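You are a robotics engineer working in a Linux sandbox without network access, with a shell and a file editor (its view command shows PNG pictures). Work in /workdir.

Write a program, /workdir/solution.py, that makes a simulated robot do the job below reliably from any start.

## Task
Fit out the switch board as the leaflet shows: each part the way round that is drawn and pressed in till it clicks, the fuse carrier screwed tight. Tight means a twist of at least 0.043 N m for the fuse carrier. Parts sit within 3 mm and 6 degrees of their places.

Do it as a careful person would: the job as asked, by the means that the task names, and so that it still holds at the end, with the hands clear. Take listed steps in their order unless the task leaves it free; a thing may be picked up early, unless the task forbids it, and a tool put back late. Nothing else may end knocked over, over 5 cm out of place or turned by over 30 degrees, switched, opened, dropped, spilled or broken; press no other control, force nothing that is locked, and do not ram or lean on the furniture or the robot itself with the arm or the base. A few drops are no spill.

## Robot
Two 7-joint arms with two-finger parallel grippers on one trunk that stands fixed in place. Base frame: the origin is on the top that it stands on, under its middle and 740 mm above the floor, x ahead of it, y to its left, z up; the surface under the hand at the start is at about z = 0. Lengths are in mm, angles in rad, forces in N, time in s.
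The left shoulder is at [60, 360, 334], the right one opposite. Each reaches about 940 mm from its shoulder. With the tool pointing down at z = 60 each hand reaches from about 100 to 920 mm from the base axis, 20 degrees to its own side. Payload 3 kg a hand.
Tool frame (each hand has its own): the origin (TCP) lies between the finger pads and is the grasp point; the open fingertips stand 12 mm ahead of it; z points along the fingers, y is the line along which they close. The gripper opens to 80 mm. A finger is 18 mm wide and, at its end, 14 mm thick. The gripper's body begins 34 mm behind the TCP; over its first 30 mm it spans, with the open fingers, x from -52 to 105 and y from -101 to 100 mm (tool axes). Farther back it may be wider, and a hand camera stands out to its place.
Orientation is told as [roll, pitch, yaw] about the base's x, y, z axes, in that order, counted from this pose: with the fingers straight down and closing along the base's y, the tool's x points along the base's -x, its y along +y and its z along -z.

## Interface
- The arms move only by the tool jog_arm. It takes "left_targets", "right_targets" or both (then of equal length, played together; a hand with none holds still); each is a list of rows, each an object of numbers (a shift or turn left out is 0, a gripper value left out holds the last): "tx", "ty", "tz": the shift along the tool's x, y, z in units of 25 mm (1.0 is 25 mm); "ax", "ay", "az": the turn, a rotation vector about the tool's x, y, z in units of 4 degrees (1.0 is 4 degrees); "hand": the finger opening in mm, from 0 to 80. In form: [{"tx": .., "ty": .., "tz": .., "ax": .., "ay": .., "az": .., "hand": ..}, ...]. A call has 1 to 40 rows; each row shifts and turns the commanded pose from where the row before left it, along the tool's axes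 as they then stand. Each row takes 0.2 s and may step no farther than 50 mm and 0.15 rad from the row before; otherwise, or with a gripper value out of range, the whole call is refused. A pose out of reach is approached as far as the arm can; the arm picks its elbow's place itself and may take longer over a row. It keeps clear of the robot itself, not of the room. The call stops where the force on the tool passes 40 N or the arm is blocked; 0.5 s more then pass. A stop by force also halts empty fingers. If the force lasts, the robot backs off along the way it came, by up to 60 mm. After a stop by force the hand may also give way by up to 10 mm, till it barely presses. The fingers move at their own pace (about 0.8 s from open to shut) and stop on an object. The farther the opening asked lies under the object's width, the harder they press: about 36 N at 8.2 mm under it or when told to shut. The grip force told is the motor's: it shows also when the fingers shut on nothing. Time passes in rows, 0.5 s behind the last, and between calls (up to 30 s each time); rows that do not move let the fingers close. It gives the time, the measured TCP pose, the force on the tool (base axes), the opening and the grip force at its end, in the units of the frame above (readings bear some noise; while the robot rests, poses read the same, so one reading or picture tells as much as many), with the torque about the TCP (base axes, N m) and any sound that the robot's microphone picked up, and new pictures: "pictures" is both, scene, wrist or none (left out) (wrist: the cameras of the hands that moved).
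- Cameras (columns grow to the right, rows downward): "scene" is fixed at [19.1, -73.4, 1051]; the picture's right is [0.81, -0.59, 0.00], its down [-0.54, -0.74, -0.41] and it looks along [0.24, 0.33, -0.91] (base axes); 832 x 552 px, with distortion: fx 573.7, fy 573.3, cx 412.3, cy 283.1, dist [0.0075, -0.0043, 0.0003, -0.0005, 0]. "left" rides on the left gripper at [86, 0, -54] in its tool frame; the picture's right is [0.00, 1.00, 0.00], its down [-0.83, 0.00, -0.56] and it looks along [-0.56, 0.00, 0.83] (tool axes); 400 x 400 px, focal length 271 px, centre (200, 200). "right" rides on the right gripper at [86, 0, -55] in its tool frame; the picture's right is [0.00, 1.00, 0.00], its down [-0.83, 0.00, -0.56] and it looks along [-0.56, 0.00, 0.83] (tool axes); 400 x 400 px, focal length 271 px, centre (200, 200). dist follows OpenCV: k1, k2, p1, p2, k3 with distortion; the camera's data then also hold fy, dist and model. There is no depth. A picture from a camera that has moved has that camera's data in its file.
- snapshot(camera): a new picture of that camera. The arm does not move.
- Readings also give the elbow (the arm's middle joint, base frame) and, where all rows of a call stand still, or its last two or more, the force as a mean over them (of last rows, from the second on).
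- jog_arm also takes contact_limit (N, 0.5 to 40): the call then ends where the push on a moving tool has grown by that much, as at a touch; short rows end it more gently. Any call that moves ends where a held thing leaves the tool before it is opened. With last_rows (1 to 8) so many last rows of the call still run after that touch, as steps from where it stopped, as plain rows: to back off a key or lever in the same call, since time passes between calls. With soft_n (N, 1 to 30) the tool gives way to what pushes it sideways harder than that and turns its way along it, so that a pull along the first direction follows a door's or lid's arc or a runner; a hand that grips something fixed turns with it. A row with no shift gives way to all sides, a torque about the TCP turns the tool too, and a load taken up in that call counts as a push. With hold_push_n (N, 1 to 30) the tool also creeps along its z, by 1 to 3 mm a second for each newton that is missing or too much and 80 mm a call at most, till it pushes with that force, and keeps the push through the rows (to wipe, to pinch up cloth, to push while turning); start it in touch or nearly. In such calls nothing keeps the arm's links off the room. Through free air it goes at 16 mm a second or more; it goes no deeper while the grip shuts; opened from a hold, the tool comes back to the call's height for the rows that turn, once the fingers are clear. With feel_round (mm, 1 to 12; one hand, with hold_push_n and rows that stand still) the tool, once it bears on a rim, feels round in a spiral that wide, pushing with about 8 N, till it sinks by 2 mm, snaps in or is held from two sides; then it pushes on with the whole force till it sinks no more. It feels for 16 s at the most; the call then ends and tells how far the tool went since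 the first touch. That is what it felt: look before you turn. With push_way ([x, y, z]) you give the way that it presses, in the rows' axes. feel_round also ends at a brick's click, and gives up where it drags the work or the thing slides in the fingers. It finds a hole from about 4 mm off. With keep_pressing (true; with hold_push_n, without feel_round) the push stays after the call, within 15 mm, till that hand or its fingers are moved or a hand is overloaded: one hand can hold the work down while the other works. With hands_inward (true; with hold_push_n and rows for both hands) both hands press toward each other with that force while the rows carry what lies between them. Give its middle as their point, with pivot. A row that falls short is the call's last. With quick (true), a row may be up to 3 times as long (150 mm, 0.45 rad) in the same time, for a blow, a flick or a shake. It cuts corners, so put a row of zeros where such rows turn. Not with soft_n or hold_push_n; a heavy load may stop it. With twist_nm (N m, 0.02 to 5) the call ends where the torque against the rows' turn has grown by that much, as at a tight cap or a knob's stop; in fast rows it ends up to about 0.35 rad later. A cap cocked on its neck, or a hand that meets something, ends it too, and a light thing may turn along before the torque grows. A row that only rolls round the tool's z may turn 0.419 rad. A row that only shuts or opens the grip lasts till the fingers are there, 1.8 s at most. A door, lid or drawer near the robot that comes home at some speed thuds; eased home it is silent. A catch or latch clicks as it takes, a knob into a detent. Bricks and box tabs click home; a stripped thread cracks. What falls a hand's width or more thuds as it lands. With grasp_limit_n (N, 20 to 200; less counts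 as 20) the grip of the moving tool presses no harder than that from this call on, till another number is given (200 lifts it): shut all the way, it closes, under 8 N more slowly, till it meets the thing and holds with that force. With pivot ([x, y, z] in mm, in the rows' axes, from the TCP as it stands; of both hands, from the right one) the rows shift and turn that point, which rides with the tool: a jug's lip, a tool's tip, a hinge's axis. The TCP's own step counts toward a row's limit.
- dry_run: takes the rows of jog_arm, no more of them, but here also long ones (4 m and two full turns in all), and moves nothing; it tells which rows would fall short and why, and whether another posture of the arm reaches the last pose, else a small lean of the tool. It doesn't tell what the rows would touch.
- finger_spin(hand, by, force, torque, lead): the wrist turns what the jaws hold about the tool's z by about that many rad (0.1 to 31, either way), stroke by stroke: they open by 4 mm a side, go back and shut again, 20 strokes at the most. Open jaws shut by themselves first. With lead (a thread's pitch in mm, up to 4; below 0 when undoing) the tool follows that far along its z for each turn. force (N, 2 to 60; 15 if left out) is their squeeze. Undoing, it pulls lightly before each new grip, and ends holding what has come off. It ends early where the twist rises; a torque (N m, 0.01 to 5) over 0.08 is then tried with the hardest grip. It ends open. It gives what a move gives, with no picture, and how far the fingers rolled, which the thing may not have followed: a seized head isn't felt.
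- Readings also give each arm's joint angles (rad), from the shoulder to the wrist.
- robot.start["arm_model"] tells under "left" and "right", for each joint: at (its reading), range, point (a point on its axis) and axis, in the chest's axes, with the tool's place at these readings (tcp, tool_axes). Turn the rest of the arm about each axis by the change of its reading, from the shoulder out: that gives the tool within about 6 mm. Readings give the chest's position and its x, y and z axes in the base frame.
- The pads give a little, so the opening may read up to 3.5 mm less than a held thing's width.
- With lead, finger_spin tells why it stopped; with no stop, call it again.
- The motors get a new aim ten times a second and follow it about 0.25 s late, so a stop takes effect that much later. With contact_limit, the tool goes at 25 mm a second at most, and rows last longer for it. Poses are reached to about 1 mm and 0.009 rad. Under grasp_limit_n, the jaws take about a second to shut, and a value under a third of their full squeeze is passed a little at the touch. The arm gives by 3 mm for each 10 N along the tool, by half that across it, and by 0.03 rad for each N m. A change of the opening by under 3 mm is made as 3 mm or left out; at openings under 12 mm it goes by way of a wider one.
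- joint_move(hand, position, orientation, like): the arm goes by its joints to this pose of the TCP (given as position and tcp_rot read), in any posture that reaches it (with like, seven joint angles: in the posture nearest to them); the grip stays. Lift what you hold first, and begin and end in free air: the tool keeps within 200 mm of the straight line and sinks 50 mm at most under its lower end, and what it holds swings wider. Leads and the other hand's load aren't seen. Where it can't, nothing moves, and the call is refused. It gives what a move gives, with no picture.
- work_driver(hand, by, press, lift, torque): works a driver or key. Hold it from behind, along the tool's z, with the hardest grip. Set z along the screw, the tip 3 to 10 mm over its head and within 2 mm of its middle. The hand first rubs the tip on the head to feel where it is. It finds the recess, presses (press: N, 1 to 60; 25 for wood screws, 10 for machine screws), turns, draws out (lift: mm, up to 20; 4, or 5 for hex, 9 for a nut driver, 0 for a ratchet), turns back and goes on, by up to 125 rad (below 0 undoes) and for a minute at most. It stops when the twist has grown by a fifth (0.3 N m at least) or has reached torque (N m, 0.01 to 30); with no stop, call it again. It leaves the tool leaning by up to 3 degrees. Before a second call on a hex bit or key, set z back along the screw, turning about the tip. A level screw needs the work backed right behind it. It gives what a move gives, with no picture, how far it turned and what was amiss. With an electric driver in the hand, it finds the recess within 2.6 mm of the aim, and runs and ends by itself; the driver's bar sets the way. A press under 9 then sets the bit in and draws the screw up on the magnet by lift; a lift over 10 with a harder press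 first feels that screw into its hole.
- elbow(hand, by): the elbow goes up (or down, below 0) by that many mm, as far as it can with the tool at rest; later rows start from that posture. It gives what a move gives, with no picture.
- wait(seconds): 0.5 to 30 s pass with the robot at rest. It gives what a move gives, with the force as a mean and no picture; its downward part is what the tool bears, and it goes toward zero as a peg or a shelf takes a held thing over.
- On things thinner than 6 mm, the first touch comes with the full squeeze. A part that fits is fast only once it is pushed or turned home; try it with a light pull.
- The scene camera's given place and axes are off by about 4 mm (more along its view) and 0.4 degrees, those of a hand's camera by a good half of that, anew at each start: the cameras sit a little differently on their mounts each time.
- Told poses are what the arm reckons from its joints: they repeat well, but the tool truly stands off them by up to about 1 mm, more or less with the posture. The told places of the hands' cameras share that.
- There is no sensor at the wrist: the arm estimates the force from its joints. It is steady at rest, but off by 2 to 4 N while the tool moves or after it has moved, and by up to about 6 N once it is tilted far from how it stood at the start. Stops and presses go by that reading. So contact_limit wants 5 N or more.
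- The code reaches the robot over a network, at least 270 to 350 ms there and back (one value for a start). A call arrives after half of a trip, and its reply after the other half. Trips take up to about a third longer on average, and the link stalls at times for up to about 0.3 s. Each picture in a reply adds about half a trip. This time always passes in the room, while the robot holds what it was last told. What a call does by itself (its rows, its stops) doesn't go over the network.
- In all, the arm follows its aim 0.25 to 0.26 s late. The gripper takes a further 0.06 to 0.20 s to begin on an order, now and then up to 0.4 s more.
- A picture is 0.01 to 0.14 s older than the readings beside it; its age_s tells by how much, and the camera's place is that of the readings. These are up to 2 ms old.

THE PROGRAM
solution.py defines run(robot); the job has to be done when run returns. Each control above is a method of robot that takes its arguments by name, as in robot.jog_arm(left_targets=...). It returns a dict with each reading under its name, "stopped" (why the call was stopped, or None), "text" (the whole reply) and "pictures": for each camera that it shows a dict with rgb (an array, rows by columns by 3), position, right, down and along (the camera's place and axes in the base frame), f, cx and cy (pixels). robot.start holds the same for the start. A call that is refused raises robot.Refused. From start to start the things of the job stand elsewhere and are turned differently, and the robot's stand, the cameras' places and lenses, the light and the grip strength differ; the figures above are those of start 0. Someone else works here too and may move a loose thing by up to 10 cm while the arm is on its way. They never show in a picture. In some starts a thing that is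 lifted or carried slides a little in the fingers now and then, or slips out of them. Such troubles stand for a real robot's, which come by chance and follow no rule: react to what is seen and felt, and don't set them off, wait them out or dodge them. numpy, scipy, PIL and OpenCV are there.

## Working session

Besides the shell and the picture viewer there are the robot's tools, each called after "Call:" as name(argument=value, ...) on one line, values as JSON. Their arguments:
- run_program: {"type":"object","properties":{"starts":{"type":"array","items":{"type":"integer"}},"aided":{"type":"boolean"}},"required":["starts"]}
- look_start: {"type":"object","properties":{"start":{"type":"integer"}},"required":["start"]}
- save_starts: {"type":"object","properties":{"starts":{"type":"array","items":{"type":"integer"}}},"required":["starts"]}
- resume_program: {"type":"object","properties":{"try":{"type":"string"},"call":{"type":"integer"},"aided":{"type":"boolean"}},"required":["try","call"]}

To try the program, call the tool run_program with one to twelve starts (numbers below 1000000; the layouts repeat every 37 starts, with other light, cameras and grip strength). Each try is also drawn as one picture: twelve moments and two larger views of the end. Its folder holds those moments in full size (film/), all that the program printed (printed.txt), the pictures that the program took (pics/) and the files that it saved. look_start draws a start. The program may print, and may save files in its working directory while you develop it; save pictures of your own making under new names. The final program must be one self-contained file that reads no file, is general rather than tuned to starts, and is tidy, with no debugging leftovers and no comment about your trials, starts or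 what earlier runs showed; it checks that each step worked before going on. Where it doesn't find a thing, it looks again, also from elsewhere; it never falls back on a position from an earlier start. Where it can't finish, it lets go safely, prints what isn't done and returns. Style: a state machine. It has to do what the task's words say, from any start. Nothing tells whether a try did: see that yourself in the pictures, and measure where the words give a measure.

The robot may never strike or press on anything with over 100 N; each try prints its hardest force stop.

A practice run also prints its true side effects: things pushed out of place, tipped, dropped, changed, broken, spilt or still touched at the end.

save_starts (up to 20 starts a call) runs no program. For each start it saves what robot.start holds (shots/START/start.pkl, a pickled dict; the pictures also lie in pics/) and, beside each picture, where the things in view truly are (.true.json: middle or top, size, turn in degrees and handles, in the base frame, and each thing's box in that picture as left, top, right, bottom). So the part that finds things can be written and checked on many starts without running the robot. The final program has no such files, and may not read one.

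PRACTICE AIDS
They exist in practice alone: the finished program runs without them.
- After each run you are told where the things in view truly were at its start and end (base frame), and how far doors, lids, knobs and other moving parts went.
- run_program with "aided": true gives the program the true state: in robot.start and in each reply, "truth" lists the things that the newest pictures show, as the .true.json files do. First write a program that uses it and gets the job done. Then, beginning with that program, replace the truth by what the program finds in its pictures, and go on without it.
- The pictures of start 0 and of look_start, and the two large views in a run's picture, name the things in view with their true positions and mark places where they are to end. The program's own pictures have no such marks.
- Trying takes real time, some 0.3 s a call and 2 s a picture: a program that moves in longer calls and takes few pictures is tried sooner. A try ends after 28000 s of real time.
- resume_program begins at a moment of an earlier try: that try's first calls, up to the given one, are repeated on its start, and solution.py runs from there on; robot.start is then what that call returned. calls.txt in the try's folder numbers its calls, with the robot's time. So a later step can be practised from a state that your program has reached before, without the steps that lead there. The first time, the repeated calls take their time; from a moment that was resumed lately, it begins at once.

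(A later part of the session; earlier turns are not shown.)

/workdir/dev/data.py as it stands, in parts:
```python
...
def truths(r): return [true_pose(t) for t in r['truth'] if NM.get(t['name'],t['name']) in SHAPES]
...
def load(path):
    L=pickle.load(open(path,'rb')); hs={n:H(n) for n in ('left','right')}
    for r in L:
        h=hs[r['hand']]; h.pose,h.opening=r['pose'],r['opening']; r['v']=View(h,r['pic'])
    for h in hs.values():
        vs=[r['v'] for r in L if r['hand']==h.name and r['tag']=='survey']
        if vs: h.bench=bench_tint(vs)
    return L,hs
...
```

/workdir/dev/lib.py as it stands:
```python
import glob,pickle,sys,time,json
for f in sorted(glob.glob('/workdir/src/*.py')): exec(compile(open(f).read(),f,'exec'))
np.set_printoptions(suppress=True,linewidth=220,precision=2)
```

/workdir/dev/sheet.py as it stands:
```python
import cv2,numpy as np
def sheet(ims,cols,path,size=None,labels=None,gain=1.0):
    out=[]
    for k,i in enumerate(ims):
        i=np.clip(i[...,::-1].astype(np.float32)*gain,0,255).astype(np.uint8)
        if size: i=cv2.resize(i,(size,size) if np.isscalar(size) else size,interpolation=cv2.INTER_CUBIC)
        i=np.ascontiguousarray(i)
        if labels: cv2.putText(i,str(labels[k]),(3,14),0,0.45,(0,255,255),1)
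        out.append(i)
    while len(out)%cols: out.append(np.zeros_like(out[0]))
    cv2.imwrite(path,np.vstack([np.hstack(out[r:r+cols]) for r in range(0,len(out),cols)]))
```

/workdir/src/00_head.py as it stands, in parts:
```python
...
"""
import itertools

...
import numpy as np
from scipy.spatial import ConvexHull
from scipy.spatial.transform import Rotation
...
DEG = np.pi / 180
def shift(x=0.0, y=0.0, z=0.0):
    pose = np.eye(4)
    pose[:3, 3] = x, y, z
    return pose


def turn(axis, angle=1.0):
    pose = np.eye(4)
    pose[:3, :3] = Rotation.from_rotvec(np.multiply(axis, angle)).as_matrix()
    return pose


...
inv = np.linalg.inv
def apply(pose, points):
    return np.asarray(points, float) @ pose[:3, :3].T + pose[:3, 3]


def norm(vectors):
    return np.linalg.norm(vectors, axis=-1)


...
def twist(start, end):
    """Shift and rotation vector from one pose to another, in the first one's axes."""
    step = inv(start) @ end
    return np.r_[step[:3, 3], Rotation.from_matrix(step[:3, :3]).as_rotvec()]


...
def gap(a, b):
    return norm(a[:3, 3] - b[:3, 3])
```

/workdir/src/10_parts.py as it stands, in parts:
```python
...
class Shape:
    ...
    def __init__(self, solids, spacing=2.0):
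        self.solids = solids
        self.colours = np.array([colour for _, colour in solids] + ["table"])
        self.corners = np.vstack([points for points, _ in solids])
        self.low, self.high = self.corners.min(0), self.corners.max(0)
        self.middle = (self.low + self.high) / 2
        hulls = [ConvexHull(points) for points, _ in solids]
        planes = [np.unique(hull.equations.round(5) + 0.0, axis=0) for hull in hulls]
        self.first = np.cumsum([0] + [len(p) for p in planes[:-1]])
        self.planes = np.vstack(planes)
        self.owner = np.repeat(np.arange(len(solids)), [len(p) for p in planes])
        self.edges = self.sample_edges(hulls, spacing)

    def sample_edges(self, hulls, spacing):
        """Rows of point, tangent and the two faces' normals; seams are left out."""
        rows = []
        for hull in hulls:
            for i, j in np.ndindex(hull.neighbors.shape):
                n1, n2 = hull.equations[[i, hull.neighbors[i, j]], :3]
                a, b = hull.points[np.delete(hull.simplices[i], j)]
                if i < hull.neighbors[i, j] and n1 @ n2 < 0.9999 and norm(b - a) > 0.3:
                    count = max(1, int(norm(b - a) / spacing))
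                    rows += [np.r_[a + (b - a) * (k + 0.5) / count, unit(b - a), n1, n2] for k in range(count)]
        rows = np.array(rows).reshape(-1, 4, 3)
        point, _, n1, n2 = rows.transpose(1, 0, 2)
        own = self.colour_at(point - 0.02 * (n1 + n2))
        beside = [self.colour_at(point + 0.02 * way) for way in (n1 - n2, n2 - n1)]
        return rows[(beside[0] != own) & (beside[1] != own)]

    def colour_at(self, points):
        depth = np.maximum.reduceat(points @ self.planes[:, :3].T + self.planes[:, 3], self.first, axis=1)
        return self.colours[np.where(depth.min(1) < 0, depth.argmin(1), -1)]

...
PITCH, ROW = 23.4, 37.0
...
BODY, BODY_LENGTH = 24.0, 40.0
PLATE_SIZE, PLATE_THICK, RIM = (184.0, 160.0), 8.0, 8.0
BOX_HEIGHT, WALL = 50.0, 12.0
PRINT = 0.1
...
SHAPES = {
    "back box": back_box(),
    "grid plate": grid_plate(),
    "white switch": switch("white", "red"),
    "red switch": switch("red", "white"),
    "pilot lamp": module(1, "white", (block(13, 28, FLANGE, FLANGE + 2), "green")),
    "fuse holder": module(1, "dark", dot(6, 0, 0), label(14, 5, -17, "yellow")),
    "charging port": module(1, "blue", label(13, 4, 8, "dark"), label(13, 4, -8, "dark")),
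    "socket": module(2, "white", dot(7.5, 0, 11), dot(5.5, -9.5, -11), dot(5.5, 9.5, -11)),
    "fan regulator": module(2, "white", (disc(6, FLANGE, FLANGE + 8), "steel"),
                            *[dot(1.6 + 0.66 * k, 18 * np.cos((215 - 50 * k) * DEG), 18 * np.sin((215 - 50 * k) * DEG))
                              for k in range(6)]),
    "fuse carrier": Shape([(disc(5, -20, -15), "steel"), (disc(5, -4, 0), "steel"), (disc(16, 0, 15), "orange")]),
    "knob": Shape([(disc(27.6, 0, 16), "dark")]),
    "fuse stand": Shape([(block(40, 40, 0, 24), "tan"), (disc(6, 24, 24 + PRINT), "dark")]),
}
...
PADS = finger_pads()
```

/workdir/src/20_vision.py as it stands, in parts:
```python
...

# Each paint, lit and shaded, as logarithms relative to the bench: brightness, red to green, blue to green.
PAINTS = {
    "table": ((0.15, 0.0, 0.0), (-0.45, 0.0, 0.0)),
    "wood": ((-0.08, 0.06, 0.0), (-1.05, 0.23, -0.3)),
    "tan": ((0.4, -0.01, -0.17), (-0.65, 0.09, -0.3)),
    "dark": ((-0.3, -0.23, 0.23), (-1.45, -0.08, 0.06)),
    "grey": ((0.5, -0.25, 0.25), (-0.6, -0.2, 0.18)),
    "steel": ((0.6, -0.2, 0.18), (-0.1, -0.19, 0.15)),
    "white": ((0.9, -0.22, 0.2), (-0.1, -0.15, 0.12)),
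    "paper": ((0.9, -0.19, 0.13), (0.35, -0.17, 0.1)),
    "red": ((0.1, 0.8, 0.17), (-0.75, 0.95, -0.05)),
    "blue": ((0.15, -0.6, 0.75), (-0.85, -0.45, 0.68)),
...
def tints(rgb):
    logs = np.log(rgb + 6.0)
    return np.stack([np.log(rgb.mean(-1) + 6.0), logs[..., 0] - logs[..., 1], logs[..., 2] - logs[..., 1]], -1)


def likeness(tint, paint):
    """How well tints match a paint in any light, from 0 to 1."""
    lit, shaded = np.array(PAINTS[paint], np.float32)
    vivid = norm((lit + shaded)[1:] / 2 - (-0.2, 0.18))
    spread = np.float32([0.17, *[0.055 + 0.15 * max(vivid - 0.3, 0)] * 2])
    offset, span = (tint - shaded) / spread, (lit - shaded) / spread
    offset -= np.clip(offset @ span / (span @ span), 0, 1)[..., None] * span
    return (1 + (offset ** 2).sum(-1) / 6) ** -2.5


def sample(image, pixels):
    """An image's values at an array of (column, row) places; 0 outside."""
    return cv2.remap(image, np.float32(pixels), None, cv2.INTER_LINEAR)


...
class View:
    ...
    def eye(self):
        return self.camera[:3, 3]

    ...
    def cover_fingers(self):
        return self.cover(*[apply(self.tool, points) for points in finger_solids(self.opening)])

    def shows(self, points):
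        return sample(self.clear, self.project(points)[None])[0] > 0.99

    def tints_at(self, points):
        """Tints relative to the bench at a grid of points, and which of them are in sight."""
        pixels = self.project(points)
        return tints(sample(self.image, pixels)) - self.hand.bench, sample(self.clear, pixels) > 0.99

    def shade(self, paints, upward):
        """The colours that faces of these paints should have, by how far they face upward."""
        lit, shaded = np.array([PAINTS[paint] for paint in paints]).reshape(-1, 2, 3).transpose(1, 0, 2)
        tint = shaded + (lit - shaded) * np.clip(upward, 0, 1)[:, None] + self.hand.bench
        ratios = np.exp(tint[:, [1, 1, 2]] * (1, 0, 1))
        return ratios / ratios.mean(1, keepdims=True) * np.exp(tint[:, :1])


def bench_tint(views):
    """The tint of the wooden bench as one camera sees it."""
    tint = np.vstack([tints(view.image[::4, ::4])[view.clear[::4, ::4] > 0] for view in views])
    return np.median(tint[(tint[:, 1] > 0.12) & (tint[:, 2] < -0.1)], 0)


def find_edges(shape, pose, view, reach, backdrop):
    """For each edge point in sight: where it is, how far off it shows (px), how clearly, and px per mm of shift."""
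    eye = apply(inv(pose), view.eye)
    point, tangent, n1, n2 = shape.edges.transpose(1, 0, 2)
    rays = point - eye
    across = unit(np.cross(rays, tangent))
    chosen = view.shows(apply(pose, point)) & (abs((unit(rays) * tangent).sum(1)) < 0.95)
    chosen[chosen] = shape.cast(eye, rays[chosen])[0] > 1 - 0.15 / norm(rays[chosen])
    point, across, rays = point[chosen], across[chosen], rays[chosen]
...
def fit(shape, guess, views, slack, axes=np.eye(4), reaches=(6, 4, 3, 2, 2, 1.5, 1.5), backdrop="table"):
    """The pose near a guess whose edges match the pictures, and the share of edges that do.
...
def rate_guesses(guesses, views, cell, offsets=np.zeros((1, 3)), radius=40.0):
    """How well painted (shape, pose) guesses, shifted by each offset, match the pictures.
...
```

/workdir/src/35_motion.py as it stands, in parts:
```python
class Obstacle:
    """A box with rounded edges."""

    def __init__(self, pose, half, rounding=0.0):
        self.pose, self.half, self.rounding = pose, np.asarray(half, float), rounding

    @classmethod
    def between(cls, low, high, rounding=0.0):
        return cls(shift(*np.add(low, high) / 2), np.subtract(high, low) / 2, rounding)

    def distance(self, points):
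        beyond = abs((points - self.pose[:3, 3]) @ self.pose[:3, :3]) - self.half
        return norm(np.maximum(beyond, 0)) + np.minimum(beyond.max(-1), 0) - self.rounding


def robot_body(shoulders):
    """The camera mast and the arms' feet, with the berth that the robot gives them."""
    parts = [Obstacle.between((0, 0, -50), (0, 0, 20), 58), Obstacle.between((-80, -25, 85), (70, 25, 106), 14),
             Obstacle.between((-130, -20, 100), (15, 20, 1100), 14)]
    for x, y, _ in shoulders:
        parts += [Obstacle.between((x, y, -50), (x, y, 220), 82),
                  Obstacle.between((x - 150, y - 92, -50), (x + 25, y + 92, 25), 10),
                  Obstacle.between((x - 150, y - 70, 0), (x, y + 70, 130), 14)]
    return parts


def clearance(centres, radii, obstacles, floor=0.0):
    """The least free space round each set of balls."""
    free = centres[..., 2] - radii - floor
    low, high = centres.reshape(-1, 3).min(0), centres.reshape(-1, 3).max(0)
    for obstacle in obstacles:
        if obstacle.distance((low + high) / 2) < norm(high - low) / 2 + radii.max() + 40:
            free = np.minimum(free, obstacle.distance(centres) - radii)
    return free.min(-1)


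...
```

View /workdir/tmp/a.png

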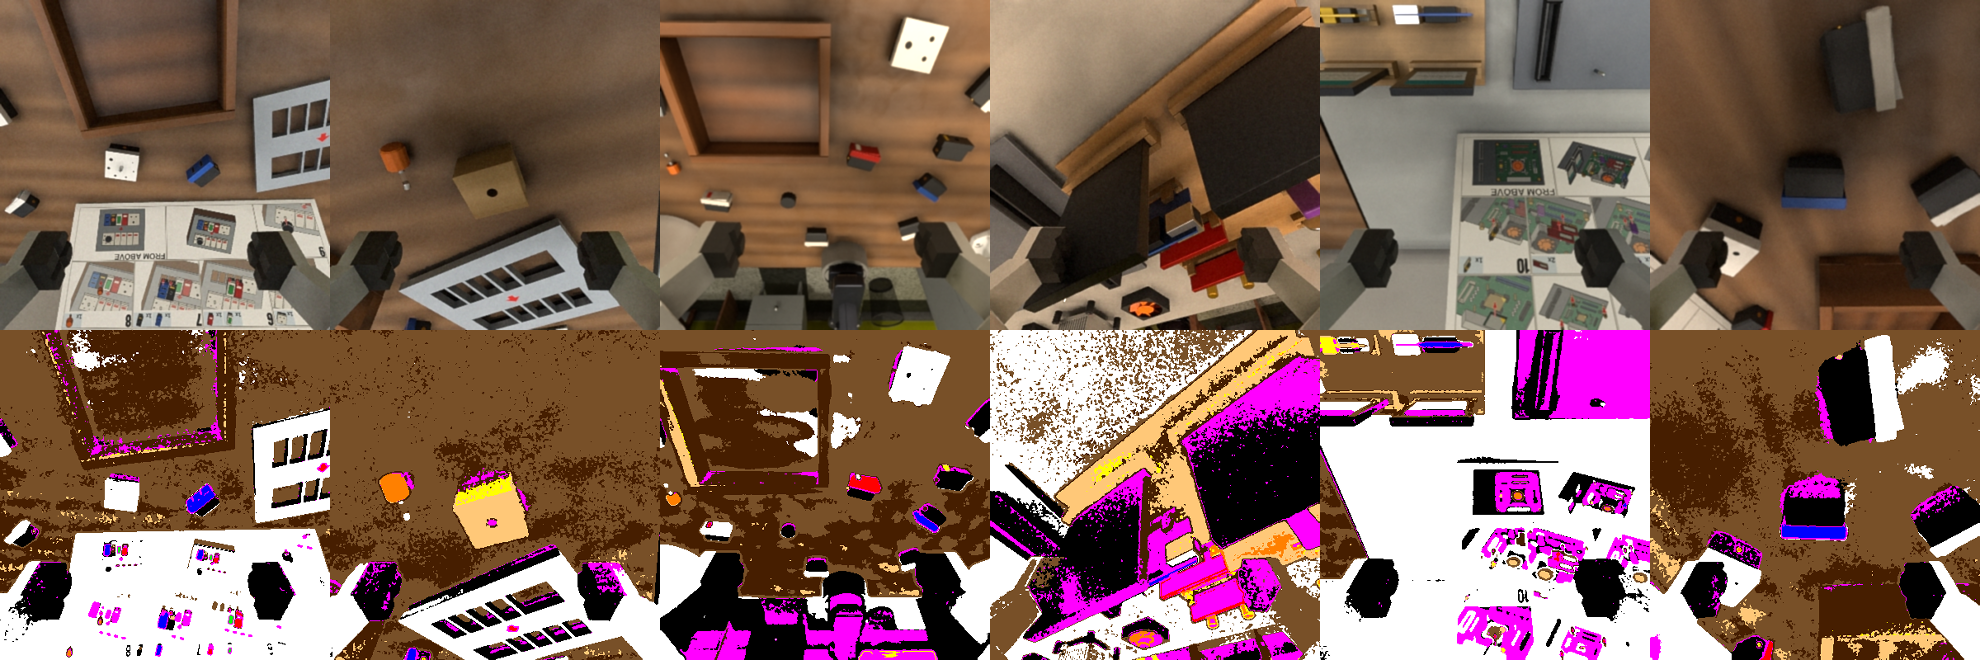

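```bash
cd /workdir && python3 - <<'E'
s=open('src/20_vision.py').read()
s=s.replace('''# Each paint, lit and shaded, as logarithms relative to the bench: brightness, red to green, blue to green.''','''# The tints that each paint passes through: lit, shaded, then in gloss or bounced light.
# A tint is three logarithms relative to the bench: brightness, red to green, blue to green.''')
s=s.replace('''((0.15, 0.0, 0.0), (-0.45, 0.0, 0.0)),''','''((0.2, 0.01, -0.01), (-0.55, 0.03, -0.03), (-0.3, -0.07, 0.07), (0.1, -0.06, 0.06)),''')
s=s.replace('''((-0.3, -0.23, 0.23), (-1.45, -0.08, 0.06)),''','''((-0.3, -0.23, 0.23), (-1.4, -0.11, 0.09), (-1.9, 0.0, 0.0), (-1.15, 0.02, -0.03)),''')
s=s.replace('''((0.9, -0.22, 0.2), (-0.1, -0.15, 0.12)),''','''((0.95, -0.22, 0.2), (-0.1, -0.16, 0.13), (0.3, -0.22, 0.2)),''')
s=s.replace('''    "paper": ((0.9, -0.19, 0.13), (0.35, -0.17, 0.1)),\n''','')
a=s.index('    lit, shaded = np.array(PAINTS[paint], np.float32)'); b=s.index('def sample')
s=s[:a]+'''    stops = np.float32(PAINTS[paint])
    vivid = norm(stops[:2, 1:].mean(0) - (-0.2, 0.18))
    spread = np.float32([0.17, *[0.05 + 0.16 * max(vivid - 0.3, 0)] * 2])
    squares = np.inf
    for start, end in zip(stops, stops[1:]):
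        offset, span = (tint - start) / spread, (end - start) / spread
        offset -= np.clip(offset @ span / (span @ span), 0, 1)[..., None] * span
        squares = np.minimum(squares, (offset ** 2).sum(-1))
    return (1 + squares / 6) ** -2.5


'''+s[b:]
s=s.replace("np.array([PAINTS[paint] for paint in paints])","np.array([PAINTS[paint][:2] for paint in paints])")
s=s.replace('''        return tints(sample(self.image, pixels)) - self.hand.bench, sample''','''        return tints(sample(self.image, pixels)) - np.float32(self.hand.bench), sample''')
open('src/20_vision.py','w').write(s)
m=open('src/35_motion.py').read()
a=m.index('class Obstacle'); b=m.index('def clearance')
open('src/35_motion.py','w').write(m[b:])
open('tmp/obst.txt','w').write(m[a:b])
E
cat > src/25_room.py <<'E'
# ----------------------------------------------------------------------------
# What lies on the bench
# ----------------------------------------------------------------------------

class Obstacle:
    """A box with rounded edges."""

    def __init__(self, pose, half, rounding=0.0):
        self.pose, self.half, self.rounding = pose, np.asarray(half, float), rounding

    @classmethod
    def between(cls, low, high, rounding=0.0, pose=np.eye(4)):
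        return cls(pose @ shift(*np.add(low, high) / 2), np.subtract(high, low) / 2, rounding)

    def distance(self, points):
        beyond = abs((points - self.pose[:3, 3]) @ self.pose[:3, :3]) - self.half
        return norm(np.maximum(beyond, 0)) + np.minimum(beyond.max(-1), 0) - self.rounding

    def corners(self):
        return apply(self.pose, np.array(list(itertools.product((-1, 1), repeat=3))) * self.half)


def robot_body(shoulders):
    """The camera mast and the arms' feet, with the berth that the robot gives them."""
    parts = [Obstacle.between((0, 0, -50), (0, 0, 20), 58), Obstacle.between((-80, -25, 85), (70, 25, 106), 14),
             Obstacle.between((-130, -20, 100), (15, 20, 1100), 14)]
    for x, y, _ in shoulders:
        parts += [Obstacle.between((x, y, -50), (x, y, 220), 82),
                  Obstacle.between((x - 150, y - 92, -50), (x + 25, y + 92, 25), 10),
                  Obstacle.between((x - 150, y - 70, 0), (x, y + 70, 130), 14)]
    return parts


def leaflet(foot, width=420.0):
    """A sheet that leans back from the middle of its foot."""
    return Obstacle.between((0, -width / 2, -60), (330, width / 2, 0), pose=foot @ turn(Y, -54 * DEG))


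class Thing:
    """One part of the job, and where it was seen last."""

    def __init__(self, kind, pose):
        self.kind, self.pose = kind, pose

    @property
    def shape(self):
        return SHAPES[self.kind]

    @property
    def middle(self):
        return apply(self.pose, self.shape.middle)

    def obstacle(self):
        return Obstacle.between(self.shape.low, self.shape.high, pose=self.pose)


ON_BENCH = (6, 6, 0.3, 0.002, 0.002, 0.2)
SMALL_PARTS = ["white switch"] * 4 + ["fan regulator", "socket", "red switch", "pilot lamp", "fuse holder",
                                      "charging port", "fuse carrier", "knob", "fuse stand"]
LOOKALIKES = [("white switch", "pilot lamp"), ("socket", "fan regulator"), ("red switch",), ("charging port",),
              ("fuse holder",), ("knob",), ("fuse carrier",), ("fuse stand",)]
MODULE_RESTS = [np.eye(4), turn(Y, -86 * DEG), turn(X, 83 * DEG), turn(X, np.pi)]
RESTS = {"knob": [np.eye(4)], "fuse stand": [np.eye(4)], "fuse carrier": [turn(Y, -np.pi / 2), turn(X, np.pi)]}


def rested(shape, rotation, place):
    """The pose of a shape, turned so, that lies on the bench with its middle over a place."""
    x, y, _ = apply(rotation, shape.middle)
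    return shift(place[0] - x, place[1] - y, -apply(rotation, shape.corners)[:, 2].min()) @ rotation


def spins(kind):
    """The turns about its own axis that leave a part's outline as it is."""
    count = {"socket": 4, "fan regulator": 4, "knob": 1, "fuse carrier": 1, "fuse stand": 1}.get(kind, 2)
    return [turn(Z, 2 * np.pi * k / count) for k in range(count)]


def tell_apart(kinds, pose, views):
    """For each of some parts with one outline: (score, quality, pose) of the way round that fits best."""
    guesses = [(kind, pose @ spin) for kind in kinds for spin in spins(kind)]
    scores, areas = rate_guesses([(SHAPES[kind], pose) for kind, pose in guesses], views, 0.6)
    return {guesses[i][0]: (scores[i, 0], scores[i, 0] / areas[i], guesses[i][1]) for i in np.argsort(scores[:, 0])}


def identify(place, views, span=15.0, groups=LOOKALIKES):
    """What may lie near a place: for each kind of part (score, quality, pose)."""
    steps = np.arange(-span - 16, span + 17, 2.0)
    patch = np.stack(np.broadcast_arrays(place[0] + steps, place[1] + steps[:, None], 12.0), -1)
    seen = [view.tints_at(patch) for view in views]
    area = {paint: 4 * max(((likeness(tint, paint) > np.maximum(likeness(tint, "table"), 0.3)) & clear).sum()
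                           for tint, clear in seen) for paint in PAINTS}
    guesses = []
    for group in groups:
        shape = SHAPES[group[0]]
        if all(area[paint] > least for paint, least in shape.telltales.items()):
            for rest in RESTS.get(group[0], MODULE_RESTS):
                yaws = np.arange(0, 180 if abs(rest[2, 2]) > 0.9 else 360, 15) * DEG
                guesses += [(group, rested(shape, turn(Z, yaw) @ rest, place)) for yaw in yaws]
    if not guesses:
        return {}
    steps = np.arange(-span, span + 1, 2.0)
    offsets = np.array([(x, y, 0) for x in steps for y in steps])
    scores, areas = rate_guesses([(SHAPES[group[0]], pose) for group, pose in guesses], views, 1.8, offsets)
    best, tried, results = scores.max(1), [], {}
    for i in np.argsort(-best):
        group, pose = guesses[i]
        if len(tried) == 4 or best[i] < 0.7 * best.max():
            break
        if best[i] < 0.25 * areas[i] or any(g == group and norm(twist(p, pose)[3:]) < 0.6 for g, p in tried):
            continue
        tried.append((group, pose))
        pose = shift(*offsets[scores[i].argmax()]) @ pose
        pose, support = fit(SHAPES[group[0]], pose, views, ON_BENCH, reaches=(4, 3, 2, 1.5))
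        for kind, (score, quality, pose) in tell_apart(group, pose, views).items():
            if score * (1 + support) > results.get(kind, (0,))[0]:
                results[kind] = score * (1 + support), quality, pose
    return results


class Chart:
    """Pictures laid flat on a level plane over the bench."""

    CELL = 3.0
    XS, YS = np.arange(-30, 720, CELL), np.arange(-500, 960, CELL)

    def __init__(self, views, height):
        self.height = height
        self.points = np.stack(np.broadcast_arrays(self.XS[:, None], self.YS, height), -1)
        self.tints, self.seen = (np.array(layers) for layers in zip(*[view.tints_at(self.points) for view in views]))
        self.known = self.seen.any(0)

    def like(self, paint):
        values = np.zeros(self.seen.shape, np.float32)
        values[self.seen] = likeness(self.tints[self.seen], paint)
        return values

    def mean(self, values):
        return np.float32((values * self.seen).sum(0) / np.maximum(self.seen.sum(0), 1))

    def bare(self):
        """Where any picture shows the bench."""
        table = self.like("table")
        shares = table / np.maximum(np.maximum(table, self.like("tan")), 0.4)
        return np.max([cv2.GaussianBlur(share, (0, 0), 0.8) for share in shares], 0) > 0.6

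    def search(self, values, pattern, radius, yaws):
        """The best match of a turned pattern at each cell, from -1 to 1, and its turn."""
        steps = np.arange(-int(radius / self.CELL), int(radius / self.CELL) + 1) * self.CELL
        x, y = np.meshgrid(steps, steps, indexing="ij")
        scores = []
        for yaw in yaws:
            weights = np.float32(pattern(x * np.cos(yaw) + y * np.sin(yaw), y * np.cos(yaw) - x * np.sin(yaw)))
            weights /= 2 * np.where(weights > 0, weights[weights > 0].sum(), -weights[weights < 0].sum())
            scores.append(cv2.filter2D(np.float32(values), -1, weights, borderType=cv2.BORDER_CONSTANT))
        return np.max(scores, 0), yaws[np.argmax(scores, 0)]

    def peaks(self, scores, least, apart):
        """Cells of the best scores, best first."""
        scores = scores.copy()
        while scores.max() > least:
            cell = np.unravel_index(scores.argmax(), scores.shape)
            yield cell
            scores[norm(self.points - self.points[cell]) < apart] = least


def beyond_plate(u, v):
    return np.maximum(abs(u) - PLATE_SIZE[0] / 2, abs(v) - PLATE_SIZE[1] / 2)


def best_fit(kind, chart, values, pattern, views, height):
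    """The pose of the box or the plate among the likely places in a chart, or None."""
    scores, yaws = chart.search(values, pattern, 135, np.arange(0, 180, 3) * DEG)
    found = []
    for cell in itertools.islice(chart.peaks(scores, 0.1, 30), 3):
        guess = shift(*chart.points[cell][:2], height) @ turn(Z, yaws[cell])
        near = [view for view in views if view.shows(apply(guess, SHAPES[kind].corners)).mean() > 0.2]
        if near:
            found.append(fit(SHAPES[kind], guess, near, ON_BENCH))
    pose, support = max(found, key=lambda result: result[1], default=(None, 0))
    return pose if support > 0.35 else None


def find_box(views):
    """Finds the box by the shaded walls inside its rim."""
    chart = Chart(views, BOX_HEIGHT)
    brightness, red, blue = np.moveaxis(chart.tints, -1, 0)
    shaded = (chart.seen & (brightness < -0.6) & (red - blue > 0.15)).any(0)

    def rim(u, v):
        beyond = beyond_plate(u, v)
        return 1.0 * ((beyond < -WALL) & (beyond > -WALL - 9)) - ((beyond > 3 - WALL) & (beyond < -1))

    return best_fit("back box", chart, (2.0 * shaded - 1) * chart.known, rim, views, 0)


def find_plate(views, height):
    """Finds the plate, its top at this height, by its grey face and its slots."""
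    chart = Chart(views, height)

    def face(u, v):
        beyond = beyond_plate(u, v)
        slots = (abs(abs(v) - ROW) < BODY_LENGTH / 2) & (abs(u) < 3 * PITCH)
        return np.where(slots, -2.0, np.where(beyond < 0, 1, -1.0 * (beyond < 10)))

    grey = (chart.tints[..., 0] > -0.1) & (chart.tints[..., 1] - chart.tints[..., 2] < -0.28)
    pose = best_fit("grid plate", chart, chart.mean(2.0 * grey - 1), face, views, height)
    return None if pose is None else arrow_way(pose, views)


def arrow_way(pose, views):
    """The plate's pose, turned if need be so that its y runs the way of the arrow: the head is the wider end."""
    x, y = np.meshgrid(np.arange(-10, 10.1, 0.5), np.arange(-8, 8.1, 0.5))
    points = np.stack([x, y, np.full_like(x, PRINT / 2)], -1)
    arrow = 1.0 * (SHAPES["grid plate"].colour_at(points.reshape(-1, 3)) == "red").reshape(x.shape)
    vote = 0.0
    for view in views:
        tint, seen = view.tints_at(apply(pose, points))
        vote += seen.all() * (tint[..., 1] * (arrow - arrow[::-1])).sum() / gap(view.camera, pose) ** 3
    return pose if vote > 0 else pose @ turn(Z, np.pi)


class Room:
    """All that the arms must keep clear of."""

    def __init__(self, shoulders, camera):
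        self.body = robot_body(shoulders)
        self.walls = [Obstacle.between((725, -2000, 0), (2000, 2000, 2000)), Obstacle(shift(*camera), (0, 0, 0), 90),
                      Obstacle.between((-2000, -2000, 0), (2000, -610, 2000))]
        self.leaflets = [leaflet(shift(440), 3000)]
        self.clutter = [Obstacle.between((0, -600, 0), (725, 1500, 115))]
        self.things = []

    def obstacles(self, ignore=()):
        return (self.body + self.walls + self.leaflets + self.clutter
                + [thing.obstacle() for thing in self.things if thing not in ignore])

    def chart_furniture(self, views):
        """Finds the leaflets and the neighbouring bench; tells where loose things may lie."""
        chart = Chart(views, 0.0)
        bare = chart.bare()
        shares = bare.sum(0) / np.maximum(chart.known.sum(0), 1)
        ends = chart.YS[(shares < 0.12) & (chart.known.sum(0) > 60) & (chart.YS > 300)]
        edge = ends[0] if len(ends) else chart.YS[-1]
        self.clutter = [Obstacle.between((0, edge + 85, 0), (725, 2000, 115))]
        self.leaflets = [leaflet(shift(430, edge + 1100), 2000)]

        def foot(u, v):
            margin, before = (u > 0) & (u < 8), (u < -2) & (u > -12)
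            beside = (u > 0) & (u < 25) & (abs(v) > 212) & (abs(v) < 235)
            return 1.0 * margin * (abs(v) < 210) - before * (abs(v) < 210) - 2.0 * beside

        paper = chart.mean(chart.like("white") > chart.like("table")) - 1.0 * bare
        scores, yaws = chart.search(paper, foot, 240, np.arange(-8, 8.1, 1) * DEG)
        scores[(chart.points[..., 0] < 380) | (chart.points[..., 1] > edge)] = 0
        self.leaflets += [leaflet(shift(*chart.points[cell]) @ turn(Z, yaws[cell]))
                          for cell in chart.peaks(scores, 0.25, 400)]
        return edge

    def in_sight(self, place, views, count):
        """The nearest of the pictures that show a place and its surroundings."""
        ring = place + 22 * np.array([X, -X, Y, -Y, 0.5 * Z])
        blockers = self.leaflets + [thing.obstacle() for thing in self.things if thing.kind == "back box"]
        ranked = []
        for view in views:
            lines = ring[:, None] + (view.eye - ring)[:, None] * np.linspace(0.02, 1, 50)[:, None]
            free = view.shows(ring)
            for obstacle in blockers:
                free &= obstacle.distance(lines).min(1) > 0
            for obstacle in self.body:
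                free &= obstacle.distance(lines).min(1) > -12
            if free[-1] and free.sum() >= 3:
                ranked.append((norm(view.eye - place) + 150 * (~free).sum(), view))
        return [view for _, view in sorted(ranked, key=lambda pair: pair[0])[:count]]

    def chart_parts(self, views, kinds, edge):
        """Adds those of the wanted small parts that the pictures show, and all else as clutter."""
        chart = Chart(views, 10.0)
        taken = chart.known & ~chart.bare() & (chart.points[..., 1] < edge - 5) & (chart.points[..., 0] > 20)
        for obstacle in self.obstacles():
            taken &= obstacle.distance(chart.points) > 3 - obstacle.rounding / 5
        for sheet in self.leaflets:
            taken &= sheet.distance(chart.points + np.maximum(chart.points[..., :1] - 480, 0) * Z) > 0
        blobs = cv2.GaussianBlur(np.float32(taken), (0, 0), 2.5) - 0.6 * cv2.GaussianBlur(np.float32(taken), (0, 0), 9)
        sightings = []
        for cell in chart.peaks(blobs, 0.2, 36):
            near = self.in_sight(chart.points[cell], views, 3)
            results = identify(chart.points[cell], near) if near else {}
            if results:
                kind = max(results, key=lambda name: results[name][0])
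                sightings.append((results[kind][0], Thing(kind, results[kind][2]).middle, results))
        distinct = []
        for _, middle, results in sorted(sightings, key=lambda sighting: -sighting[0]):
            if all(norm(middle - other) > 28 for other, _ in distinct):
                distinct.append((middle, results))
        values = np.array([[results[kind][0] * results[kind][1] ** 2 if results.get(kind, (0, 0))[1] > 0.35 else 0
                            for kind in kinds] for _, results in distinct]).reshape(-1, len(kinds))
        for i, j in zip(*linear_sum_assignment(values, maximize=True)):
            if values[i, j] > 0:
                self.things.append(Thing(kinds[j], distinct[i][1][kinds[j]][2]))
                taken &= self.things[-1].obstacle().distance(chart.points) > 10
        count, labels = cv2.connectedComponents(cv2.morphologyEx(np.uint8(taken), cv2.MORPH_OPEN, np.ones((3, 3))))
        for label in range(1, count):
            (x, y), size, angle = cv2.minAreaRect(np.float32(chart.points[labels == label][:, :2]))
            self.clutter.append(Obstacle(shift(x, y) @ turn(Z, angle * DEG), (*np.add(size, 6) / 2, 25)))
        return distinct


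E
python3 - <<'E'
s=open('/workdir/src/00_head.py').read().replace("from scipy.spatial import ConvexHull","from scipy.optimize import linear_sum_assignment\nfrom scipy.spatial import ConvexHull")
open('/workdir/src/00_head.py','w').write(s)
s=open('/workdir/src/10_parts.py').read()
s=s.replace('''        planes = [np.unique(''','''        self.telltales = {paint: 0.12 * hull.volume ** (2 / 3) for (_, paint), hull in zip(solids, hulls)
                          if hull.volume > 2500}
        planes = [np.unique(''')
open('/workdir/src/10_parts.py','w').write(s)
s=open('/workdir/src/20_vision.py').read()
s=s.replace('''def find_edges(''','''def calibrate(hand, views):
    """Learns how a hand's camera sees the bench, and from the finger pads how it sits on its mount."""
    hand.bench, hand.mount = bench_tint(views), np.eye(4)
    view = copy.copy(views[0])
    view.image, view.clear = np.median([each.image for each in views], 0), np.ones_like(view.clear)
    starts = [view.tool @ shift(x, y) for x in (-5, 0, 5) for y in (-3, 3)]
    fits = [fit(PADS, start, [view], (8, 8, 8, 1e-4, 1e-4, 1e-4), view.tool, (14, 9, 5, 3, 2, 2), "white") for start in starts]
    pose = max(fits, key=lambda result: result[1])[0]
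    pose, support = fit(PADS, pose, [view], (3, 3, 3, 0.003, 0.003, 0.003), view.tool, (2, 2), "white")
    if support > 0.45:
        hand.mount = inv(view.told) @ view.tool @ inv(pose) @ view.told


def find_edges(''').replace('''def bench_tint''','''def bench_tint''')
open('/workdir/src/20_vision.py','w').write(s)
s=open('/workdir/src/00_head.py').read().replace("import itertools","import copy\nimport itertools")
open('/workdir/src/00_head.py','w').write(s)
E
cat > dev/det.py <<'E'
exec(open('dev/data.py').read())
import time,glob
def test(path,draw=True):
    L,hs=load(path); S=[r for r in L if r['tag']=='survey']; vs=[r['v'].cover_fingers() for r in S]; t0=time.time()
    for h in hs.values():
        own=[v for v in vs if v.hand is h]
        if own: calibrate(h,own)
    room=Room([(60,360,334),(60,-360,334)],(0,0,1100)); edge=room.chart_furniture(vs); t1=time.time()
    b=find_box(vs); p=find_plate(vs,16.); t2=time.time()
    room.things=[Thing(k,T) for k,T in (('back box',b),('grid plate',p)) if T is not None]
    D=room.chart_parts(vs,SMALL_PARTS,edge); t3=time.time()
    print(path,'edge',edge,'leaf',[o.pose[:2,3] for o in room.leaflets[1:]],'t %.1f %.1f %.1f'%(t1-t0,t2-t1,t3-t2),len(D),'clutter',len(room.clutter),'mounts',*[h.mount[:3,3] for h in hs.values()])
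    T={}
    for r in S:
        for n,P in truths(r): T[n,tuple(P[:3,3].round())]=P
    left=list(SMALL_PARTS)+['back box','grid plate']; out=[]
    for t in room.things:
        left.remove(t.kind); c=[(norm(apply(P,SHAPES[n].middle)-t.middle),n,P) for (n,_),P in T.items()]; d,n,P=min(c,key=lambda a:a[0])
        q=[r[t.kind] for m,r in D if t.kind in r and r[t.kind][2] is t.pose]; q='q%.2f'%q[0][1] if q else ''
        ang=norm(twist(P,t.pose)[3:])/DEG
        if n in('knob','fuse carrier'): ang=np.arccos(np.clip(P[:3,2]@t.pose[:3,2],-1,1))/DEG
        if n in('back box','pilot lamp','charging port'): ang=min(ang,norm(twist(P@turn(Z,np.pi),t.pose)[3:])/DEG)
        if n=='fuse stand': ang=abs((ang+45)%90-45)
        out.append(f'{t.kind[:9]} {q} '+('?%s'%t.middle[:2].round() if d>25 else '%.1f %.0f'%(d,ang)+('' if n==t.kind else ' IS '+n)+(' !!' if d>3 or ang>8 else '')))
    print('  ','; '.join(out),'MISSING' if left else '',left or '')
    rest=[(m[:2].round().tolist(),k,round(r[k][0]),round(r[k][1],2)) for m,r in D if all(norm(m-t.middle)>20 for t in room.things) for k in [max(r,key=lambda k:r[k][0])] if r[k][1]>.35]
    print('   rest',rest)
    ch=Chart(vs,10.); im=np.exp(ch.mean(ch.tints[...,0]))[...,None]*np.array([90,90,90])*ch.known[...,None]; im=np.ascontiguousarray(np.uint8(np.clip(im,0,255))); im[ch.bare()]//=np.array([1,2,4],np.uint8)
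    for o,c in [(t.obstacle(),(0,255,0)) for t in room.things]+[(o,(255,0,0)) for o in room.clutter]+[(o,(0,0,255)) for o in room.leaflets]:
        q=o.corners(); q=np.c_[(q[:,1]-ch.YS[0])/3,(q[:,0]-ch.XS[0])/3]; cv2.polylines(im,[cv2.convexHull(np.int32(q))],True,c,1)
    return im[::-1,::-1]
if __name__=='__main__':
    ims=[test(p) for a in sys.argv[1:] for p in sorted(glob.glob(f'runs/{a}/log.pkl'))]
    sheet(ims,3,'tmp/a.png')
E
OMP_NUM_THREADS=1 python3 dev/det.py '009_start*'
```

```text
runs/009_start0/log.pkl edge 610.0 leaf [array([679.24, 285.12]), array([ 616.26, -407.  ])] t 0.4 1.5 3.7 17 clutter 23 mounts [ 2.18 -0.15  4.29] [-0.9   0.45 -1.37]
   back box  0.9 0; grid plat  0.8 0; fuse stan q0.70 1.3 0; fan regul q0.68 2.1 0; socket q0.73 1.0 1; fuse hold q0.76 0.7 1; white swi q0.61 0.7 0; charging  q0.50 1.3 0; white swi q0.57 1.1 1; red switc q0.46 1.3 1; white swi q0.50 1.6 0; pilot lam q0.67 ?[ 509. -247.]; white swi q0.61 ?[ 509. -371.]; knob q0.51 2.2 0 MISSING ['fuse carrier']
   rest [([203.0, 27.0], 'white switch', 1307, np.float64(0.49)), ([93.0, 230.0], 'pilot lamp', 878, np.float64(0.37)), ([508.0, -276.0], 'white switch', 870, np.float64(0.44)), ([33.0, 22.0], 'fuse holder', 733, np.float64(0.41))]
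runs/009_start11/log.pkl edge 460.0 leaf [array([619.26,  79.  ]), array([ 820.26, -269.  ]), array([820.26, 427.  ])] t 0.4 1.5 4.4 26 clutter 26 mounts [-0.94  1.01  5.29] [ 1.11 -0.75  1.85]
   back box  0.5 0; grid plat  0.7 0; socket q0.83 0.7 0; fan regul q0.75 2.1 89 !!; fuse stan q0.75 0.6 0; white swi q0.64 0.4 0; white swi q0.61 0.9 0 IS pilot lamp; white swi q0.58 0.2 0; charging  q0.59 0.3 0; pilot lam q0.65 ?[ 463. -395.]; white swi q0.68 ?[ 558. -416.]; red switc q0.53 1.7 0; knob q0.37 6.1 144 IS fuse holder !!; fuse carr q0.44 0.3 0 MISSING ['fuse holder']
   rest [([537.0, -395.0], 'fan regulator', 1883, np.float64(0.65)), ([478.0, -370.0], 'fan regulator', 1848, np.float64(0.64)), ([507.0, -380.0], 'fan regulator', 1711, np.float64(0.59)), ([710.0, 370.0], 'fan regulator', 1465, np.float64(0.53)), ([276.0, -265.0], 'white switch', 1401, np.float64(0.56)), ([575.0, -449.0], 'socket', 1344, np.float64(0.44)), ([708.0, 331.0], 'fan regulator', 1319, np.float64(0.45)), ([706.0, -133.0], 'fan regulator', 1227, np.float64(0.46)), ([604.0, -499.0], 'white switch', 687, np.float64(0.37)), ([711.0, 455.0], 'white switch', 600, np.float64(0.45))]
runs/009_start15/log.pkl edge 709.0 leaf [array([670.26, 328.  ]), array([ 613.26, -302.  ])] t 0.4 1.4 4.3 22 clutter 26 mounts [-1.97  2.11 -4.16] [-0.72  1.57 -3.36]
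   back box  0.5 1; grid plat  1.1 0; socket q0.73 1.4 0; fan regul q0.76 2.7 0; fuse stan q0.76 0.6 0; white swi q0.65 1.7 1; white swi q0.65 1.3 1; pilot lam q0.62 2.4 0 IS white switch; white swi q0.63 0.8 1 IS pilot lamp; red switc q0.59 1.7 0; charging  q0.57 0.9 0; white swi q0.69 ?[ 509. -143.]; fuse hold q0.61 ?[22. 25.]; knob q0.51 1.9 0; fuse carr q0.53 1.0 1  
   rest [([561.0, 406.0], 'fan regulator', 1542, np.float64(0.45)), ([285.0, 97.0], 'white switch', 1261, np.float64(0.52)), ([509.0, -283.0], 'white switch', 1190, np.float64(0.61)), ([509.0, -242.0], 'white switch', 913, np.float64(0.44)), ([508.0, -176.0], 'white switch', 869, np.float64(0.42)), ([41.0, 1.0], 'fuse holder', 790, np.float64(0.4)), ([565.0, 309.0], 'white switch', 662, np.float64(0.39)), ([414.0, 213.0], 'fuse holder', 568, np.float64(0.37))]
runs/009_start2/log.pkl edge 958.0 leaf [array([ 613.24, -374.88]), array([673.24, 162.12]), array([601.09, 606.65])] t 0.4 1.5 16.1 62 clutter 66 mounts [-0.28 -0.35 -1.39] [-1.62  3.08  0.29]
   back box  0.7 1; grid plat  0.9 0; socket q0.85 1.2 0; fuse stan q0.66 1.1 0; fan regul q0.59 ?[ 42. 671.]; white swi q0.65 0.4 0; fuse hold q0.55 1.3 0; white swi q0.58 4.1 2 !!; pilot lam q0.70 ?[ 507. -345.]; charging  q0.49 2.4 0; white swi q0.57 ?[225. 801.]; white swi q0.59 ?[ 508. -476.] MISSING ['red switch', 'fuse carrier', 'knob']
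   rest [([239.0, 638.0], 'fuse stand', 1819, np.float64(0.72)), ([26.0, 245.0], 'fuse stand', 1804, np.float64(0.71)), ([372.0, 799.0], 'socket', 1734, np.float64(0.55)), ([284.0, 799.0], 'socket', 1728, np.float64(0.53)), ([338.0, 799.0], 'socket', 1709, np.float64(0.53)), ([107.0, 211.0], 'fuse stand', 1624, np.float64(0.68)), ([167.0, 466.0], 'fuse stand', 1621, np.float64(0.66)), ([245.0, 810.0], 'socket', 1619, np.float64(0.55)), ([53.0, 240.0], 'fuse stand', 1602, np.float64(0.7)), ([125.0, 257.0], 'fuse stand', 1589, np.float64(0.68)), ([284.0, 634.0], 'fuse stand', 1535, np.float64(0.65)), ([136.0, 483.0], 'fuse stand', 1523, np.float64(0.64)), ([181.0, 371.0], 'fuse stand', 1449, np.float64(0.62)), ([208.0, 432.0], 'fuse stand', 1446, np.float64(0.67)), ([206.0, 916.0], 'fan regulator', 1439, np.float64(0.48)), ([163.0, 430.0], 'fuse stand', 1438, np.float64(0.64)), ([225.0, 894.0], 'fan regulator', 1429, np.float64(0.48)), ([387.0, 897.0], 'fan regulator', 1424, np.float64(0.46)), ([106.0, -125.0], 'white switch', 1381, np.float64(0.49)), ([207.0, 354.0], 'fuse stand', 1374, np.float64(0.63)), ([19.0, 472.0], 'fuse stand', 1357, np.float64(0.56)), ([242.0, 951.0], 'fan regulator', 1343, np.float64(0.48)), ([326.0, 918.0], 'fan regulator', 1319, np.float64(0.48)), ([288.0, 928.0], 'fan regulator', 1314, np.float64(0.49)), ([88.0, 485.0], 'fuse stand', 1299, np.float64(0.6)), ([390.0, 837.0], 'fan regulator', 1265, np.float64(0.47)), ([424.0, 763.0], 'fan regulator', 1246, np.float64(0.46)), ([247.0, 464.0], 'fuse stand', 1246, np.float64(0.56)), ([470.0, 481.0], 'fuse stand', 1236, np.float64(0.53)), ([390.0, 868.0], 'fan regulator', 1210, np.float64(0.46)), ([286.0, 841.0], 'fan regulator', 1200, np.float64(0.43)), ([497.0, -190.0], 'pilot lamp', 1196, np.float64(0.49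)), ([229.0, 325.0], 'fuse stand', 1181, np.float64(0.54)), ([456.0, 685.0], 'fan regulator', 1170, np.float64(0.42)), ([241.0, 580.0], 'fuse stand', 1156, np.float64(0.48)), ([43.0, 14.0], 'fuse holder', 1136, np.float64(0.55)), ([320.0, 849.0], 'fan regulator', 1105, np.float64(0.41)), ([34.0, -15.0], 'fuse holder', 1076, np.float64(0.59)), ([283.0, 570.0], 'fuse stand', 1059, np.float64(0.46)), ([505.0, -317.0], 'fan regulator', 1053, np.float64(0.4)), ([440.0, 626.0], 'fan regulator', 986, np.float64(0.36)), ([494.0, 742.0], 'fuse holder', 900, np.float64(0.44))]
runs/009_start5/log.pkl edge 808.0 leaf [array([666.96, 448.54]), array([ 613.26, -212.  ])] t 0.4 1.4 4.9 19 clutter 34 mounts [ 0.45  1.06 -2.43] [ 0.   -0.91 -0.99]
   back box  1.2 0; grid plat  1.3 0; socket q0.74 1.1 0; fuse stan q0.79 1.9 0; fan regul q0.82 2.5 0; fuse hold q0.65 0.7 180 !!; white swi q0.69 0.5 1; white swi q0.61 1.2 1; pilot lam q0.68 0.7 1; red switc q0.50 0.6 0; charging  q0.48 1.3 0; white swi q0.68 ?[509. -37.]; white swi q0.67 ?[ 510. -180.]; knob q0.52 1.1 0; fuse carr q0.40 1.0 1  
   rest [([458.0, 256.0], 'white switch', 1497, np.float64(0.6)), ([150.0, 77.0], 'white switch', 1111, np.float64(0.46)), ([27.0, 26.0], 'fuse holder', 980, np.float64(0.46)), ([509.0, -142.0], 'white switch', 944, np.float64(0.44)), ([508.0, -73.0], 'white switch', 852, np.float64(0.41))]
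```

View /workdir/tmp/a.png

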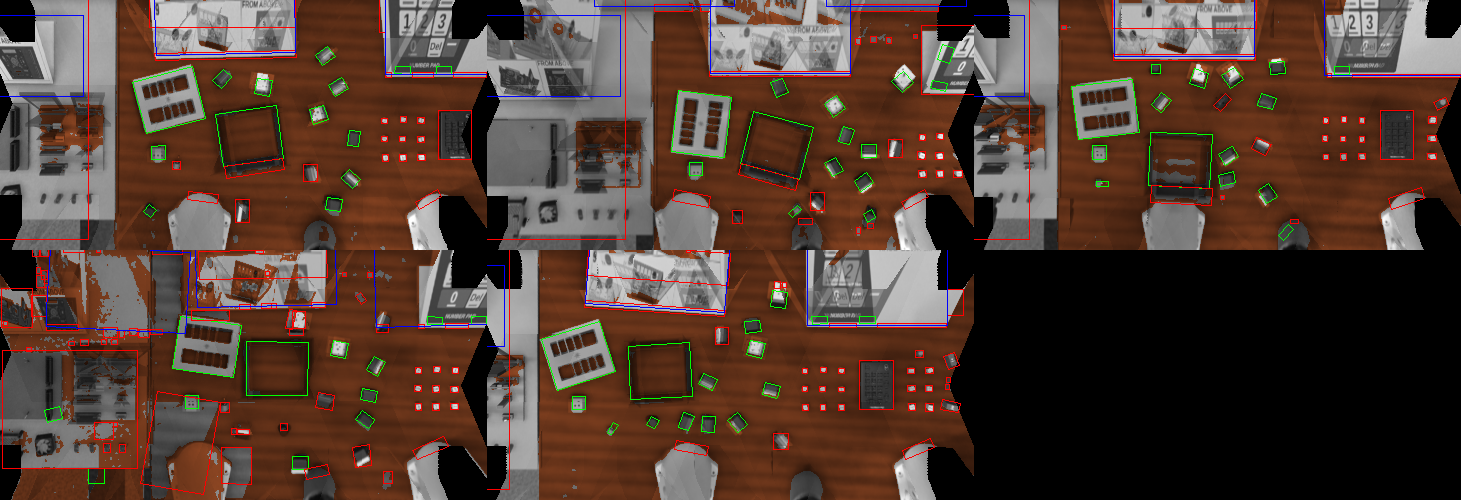

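```bash
cd /workdir && cat > tmp/c.py <<'E'
exec(open('dev/data.py').read())
for k in (2,0,11):
    L,hs=load(f'runs/009_start{k}/log.pkl'); S=[r['v'].cover_fingers() for r in L if r['tag']=='survey']
    if k==2: sheet([v.image for v in S],5,'tmp/a.png',size=300)
    print(k,hs['left'].bench,hs['right'].bench)
    for v in S:
        out=[]
        for y in (-300,-150,0,150,300,420):
          for x in (200,480):
            g=np.stack(np.broadcast_arrays(x+np.arange(-50,50,3.)[:,None],y+np.arange(-50,50,3.),0.),-1); t,s=v.tints_at(g); t=t+v.hand.bench
            s&=(t[...,1]-t[...,2]>0.35)
            if s.mean()>.5: out.append(f'{x},{y}:{np.median(t[s],0)}')
        if k==2 or v is S[4]: print('  ',v.hand.name,v.eye.round(),*out)
E
python3 tmp/c.py
```

```text
2 [ 4.55  0.21 -0.26] [ 4.49  0.31 -0.36]
   right [ 275. -230.  300.] 480,-300:[ 4.55  0.33 -0.41] 480,-150:[ 4.56  0.33 -0.4 ] 480,0:[ 4.64  0.34 -0.42]
   right [274.  -0. 299.] 480,-150:[ 4.51  0.34 -0.41] 480,0:[ 4.47  0.34 -0.41] 480,150:[ 4.49  0.35 -0.44]
   right [456.  40. 299.] 200,-150:[ 4.3   0.32 -0.4 ] 200,0:[ 4.34  0.32 -0.4 ] 200,150:[ 4.4   0.33 -0.4 ] 200,300:[ 4.41  0.33 -0.41]
   right [ 455. -189.  299.] 200,-300:[ 4.56  0.33 -0.41] 200,-150:[ 4.53  0.31 -0.37] 200,0:[ 4.59  0.33 -0.41]
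   left [275. 230. 300.] 480,0:[ 4.49  0.43 -0.46] 480,150:[ 4.42  0.43 -0.46]
   left [275. 460. 300.] 480,420:[ 4.41  0.39 -0.4 ]
   left [274. 691. 300.]
   left [456. 729. 300.]
   left [455. 500. 300.] 200,300:[ 4.61  0.4  -0.42] 200,420:[ 4.52  0.4  -0.43]
   left [455. 270. 300.] 200,0:[ 4.74  0.41 -0.43] 200,150:[ 4.67  0.4  -0.41] 200,300:[ 4.49  0.4  -0.42] 200,420:[ 4.5   0.4  -0.44]
0 [ 4.33  0.24 -0.26] [ 4.36  0.27 -0.3 ]
   left [274. 230. 300.] 480,0:[ 4.39  0.27 -0.3 ] 480,150:[ 4.34  0.26 -0.29] 480,300:[ 4.26  0.26 -0.28]
11 [ 4.36  0.25 -0.28] [ 4.24  0.3  -0.31]
   left [275. 230. 300.] 480,0:[ 4.5   0.28 -0.32] 480,150:[ 4.44  0.28 -0.3 ] 480,300:[ 4.31  0.27 -0.31] 480,420:[ 4.37  0.27 -0.31]
```

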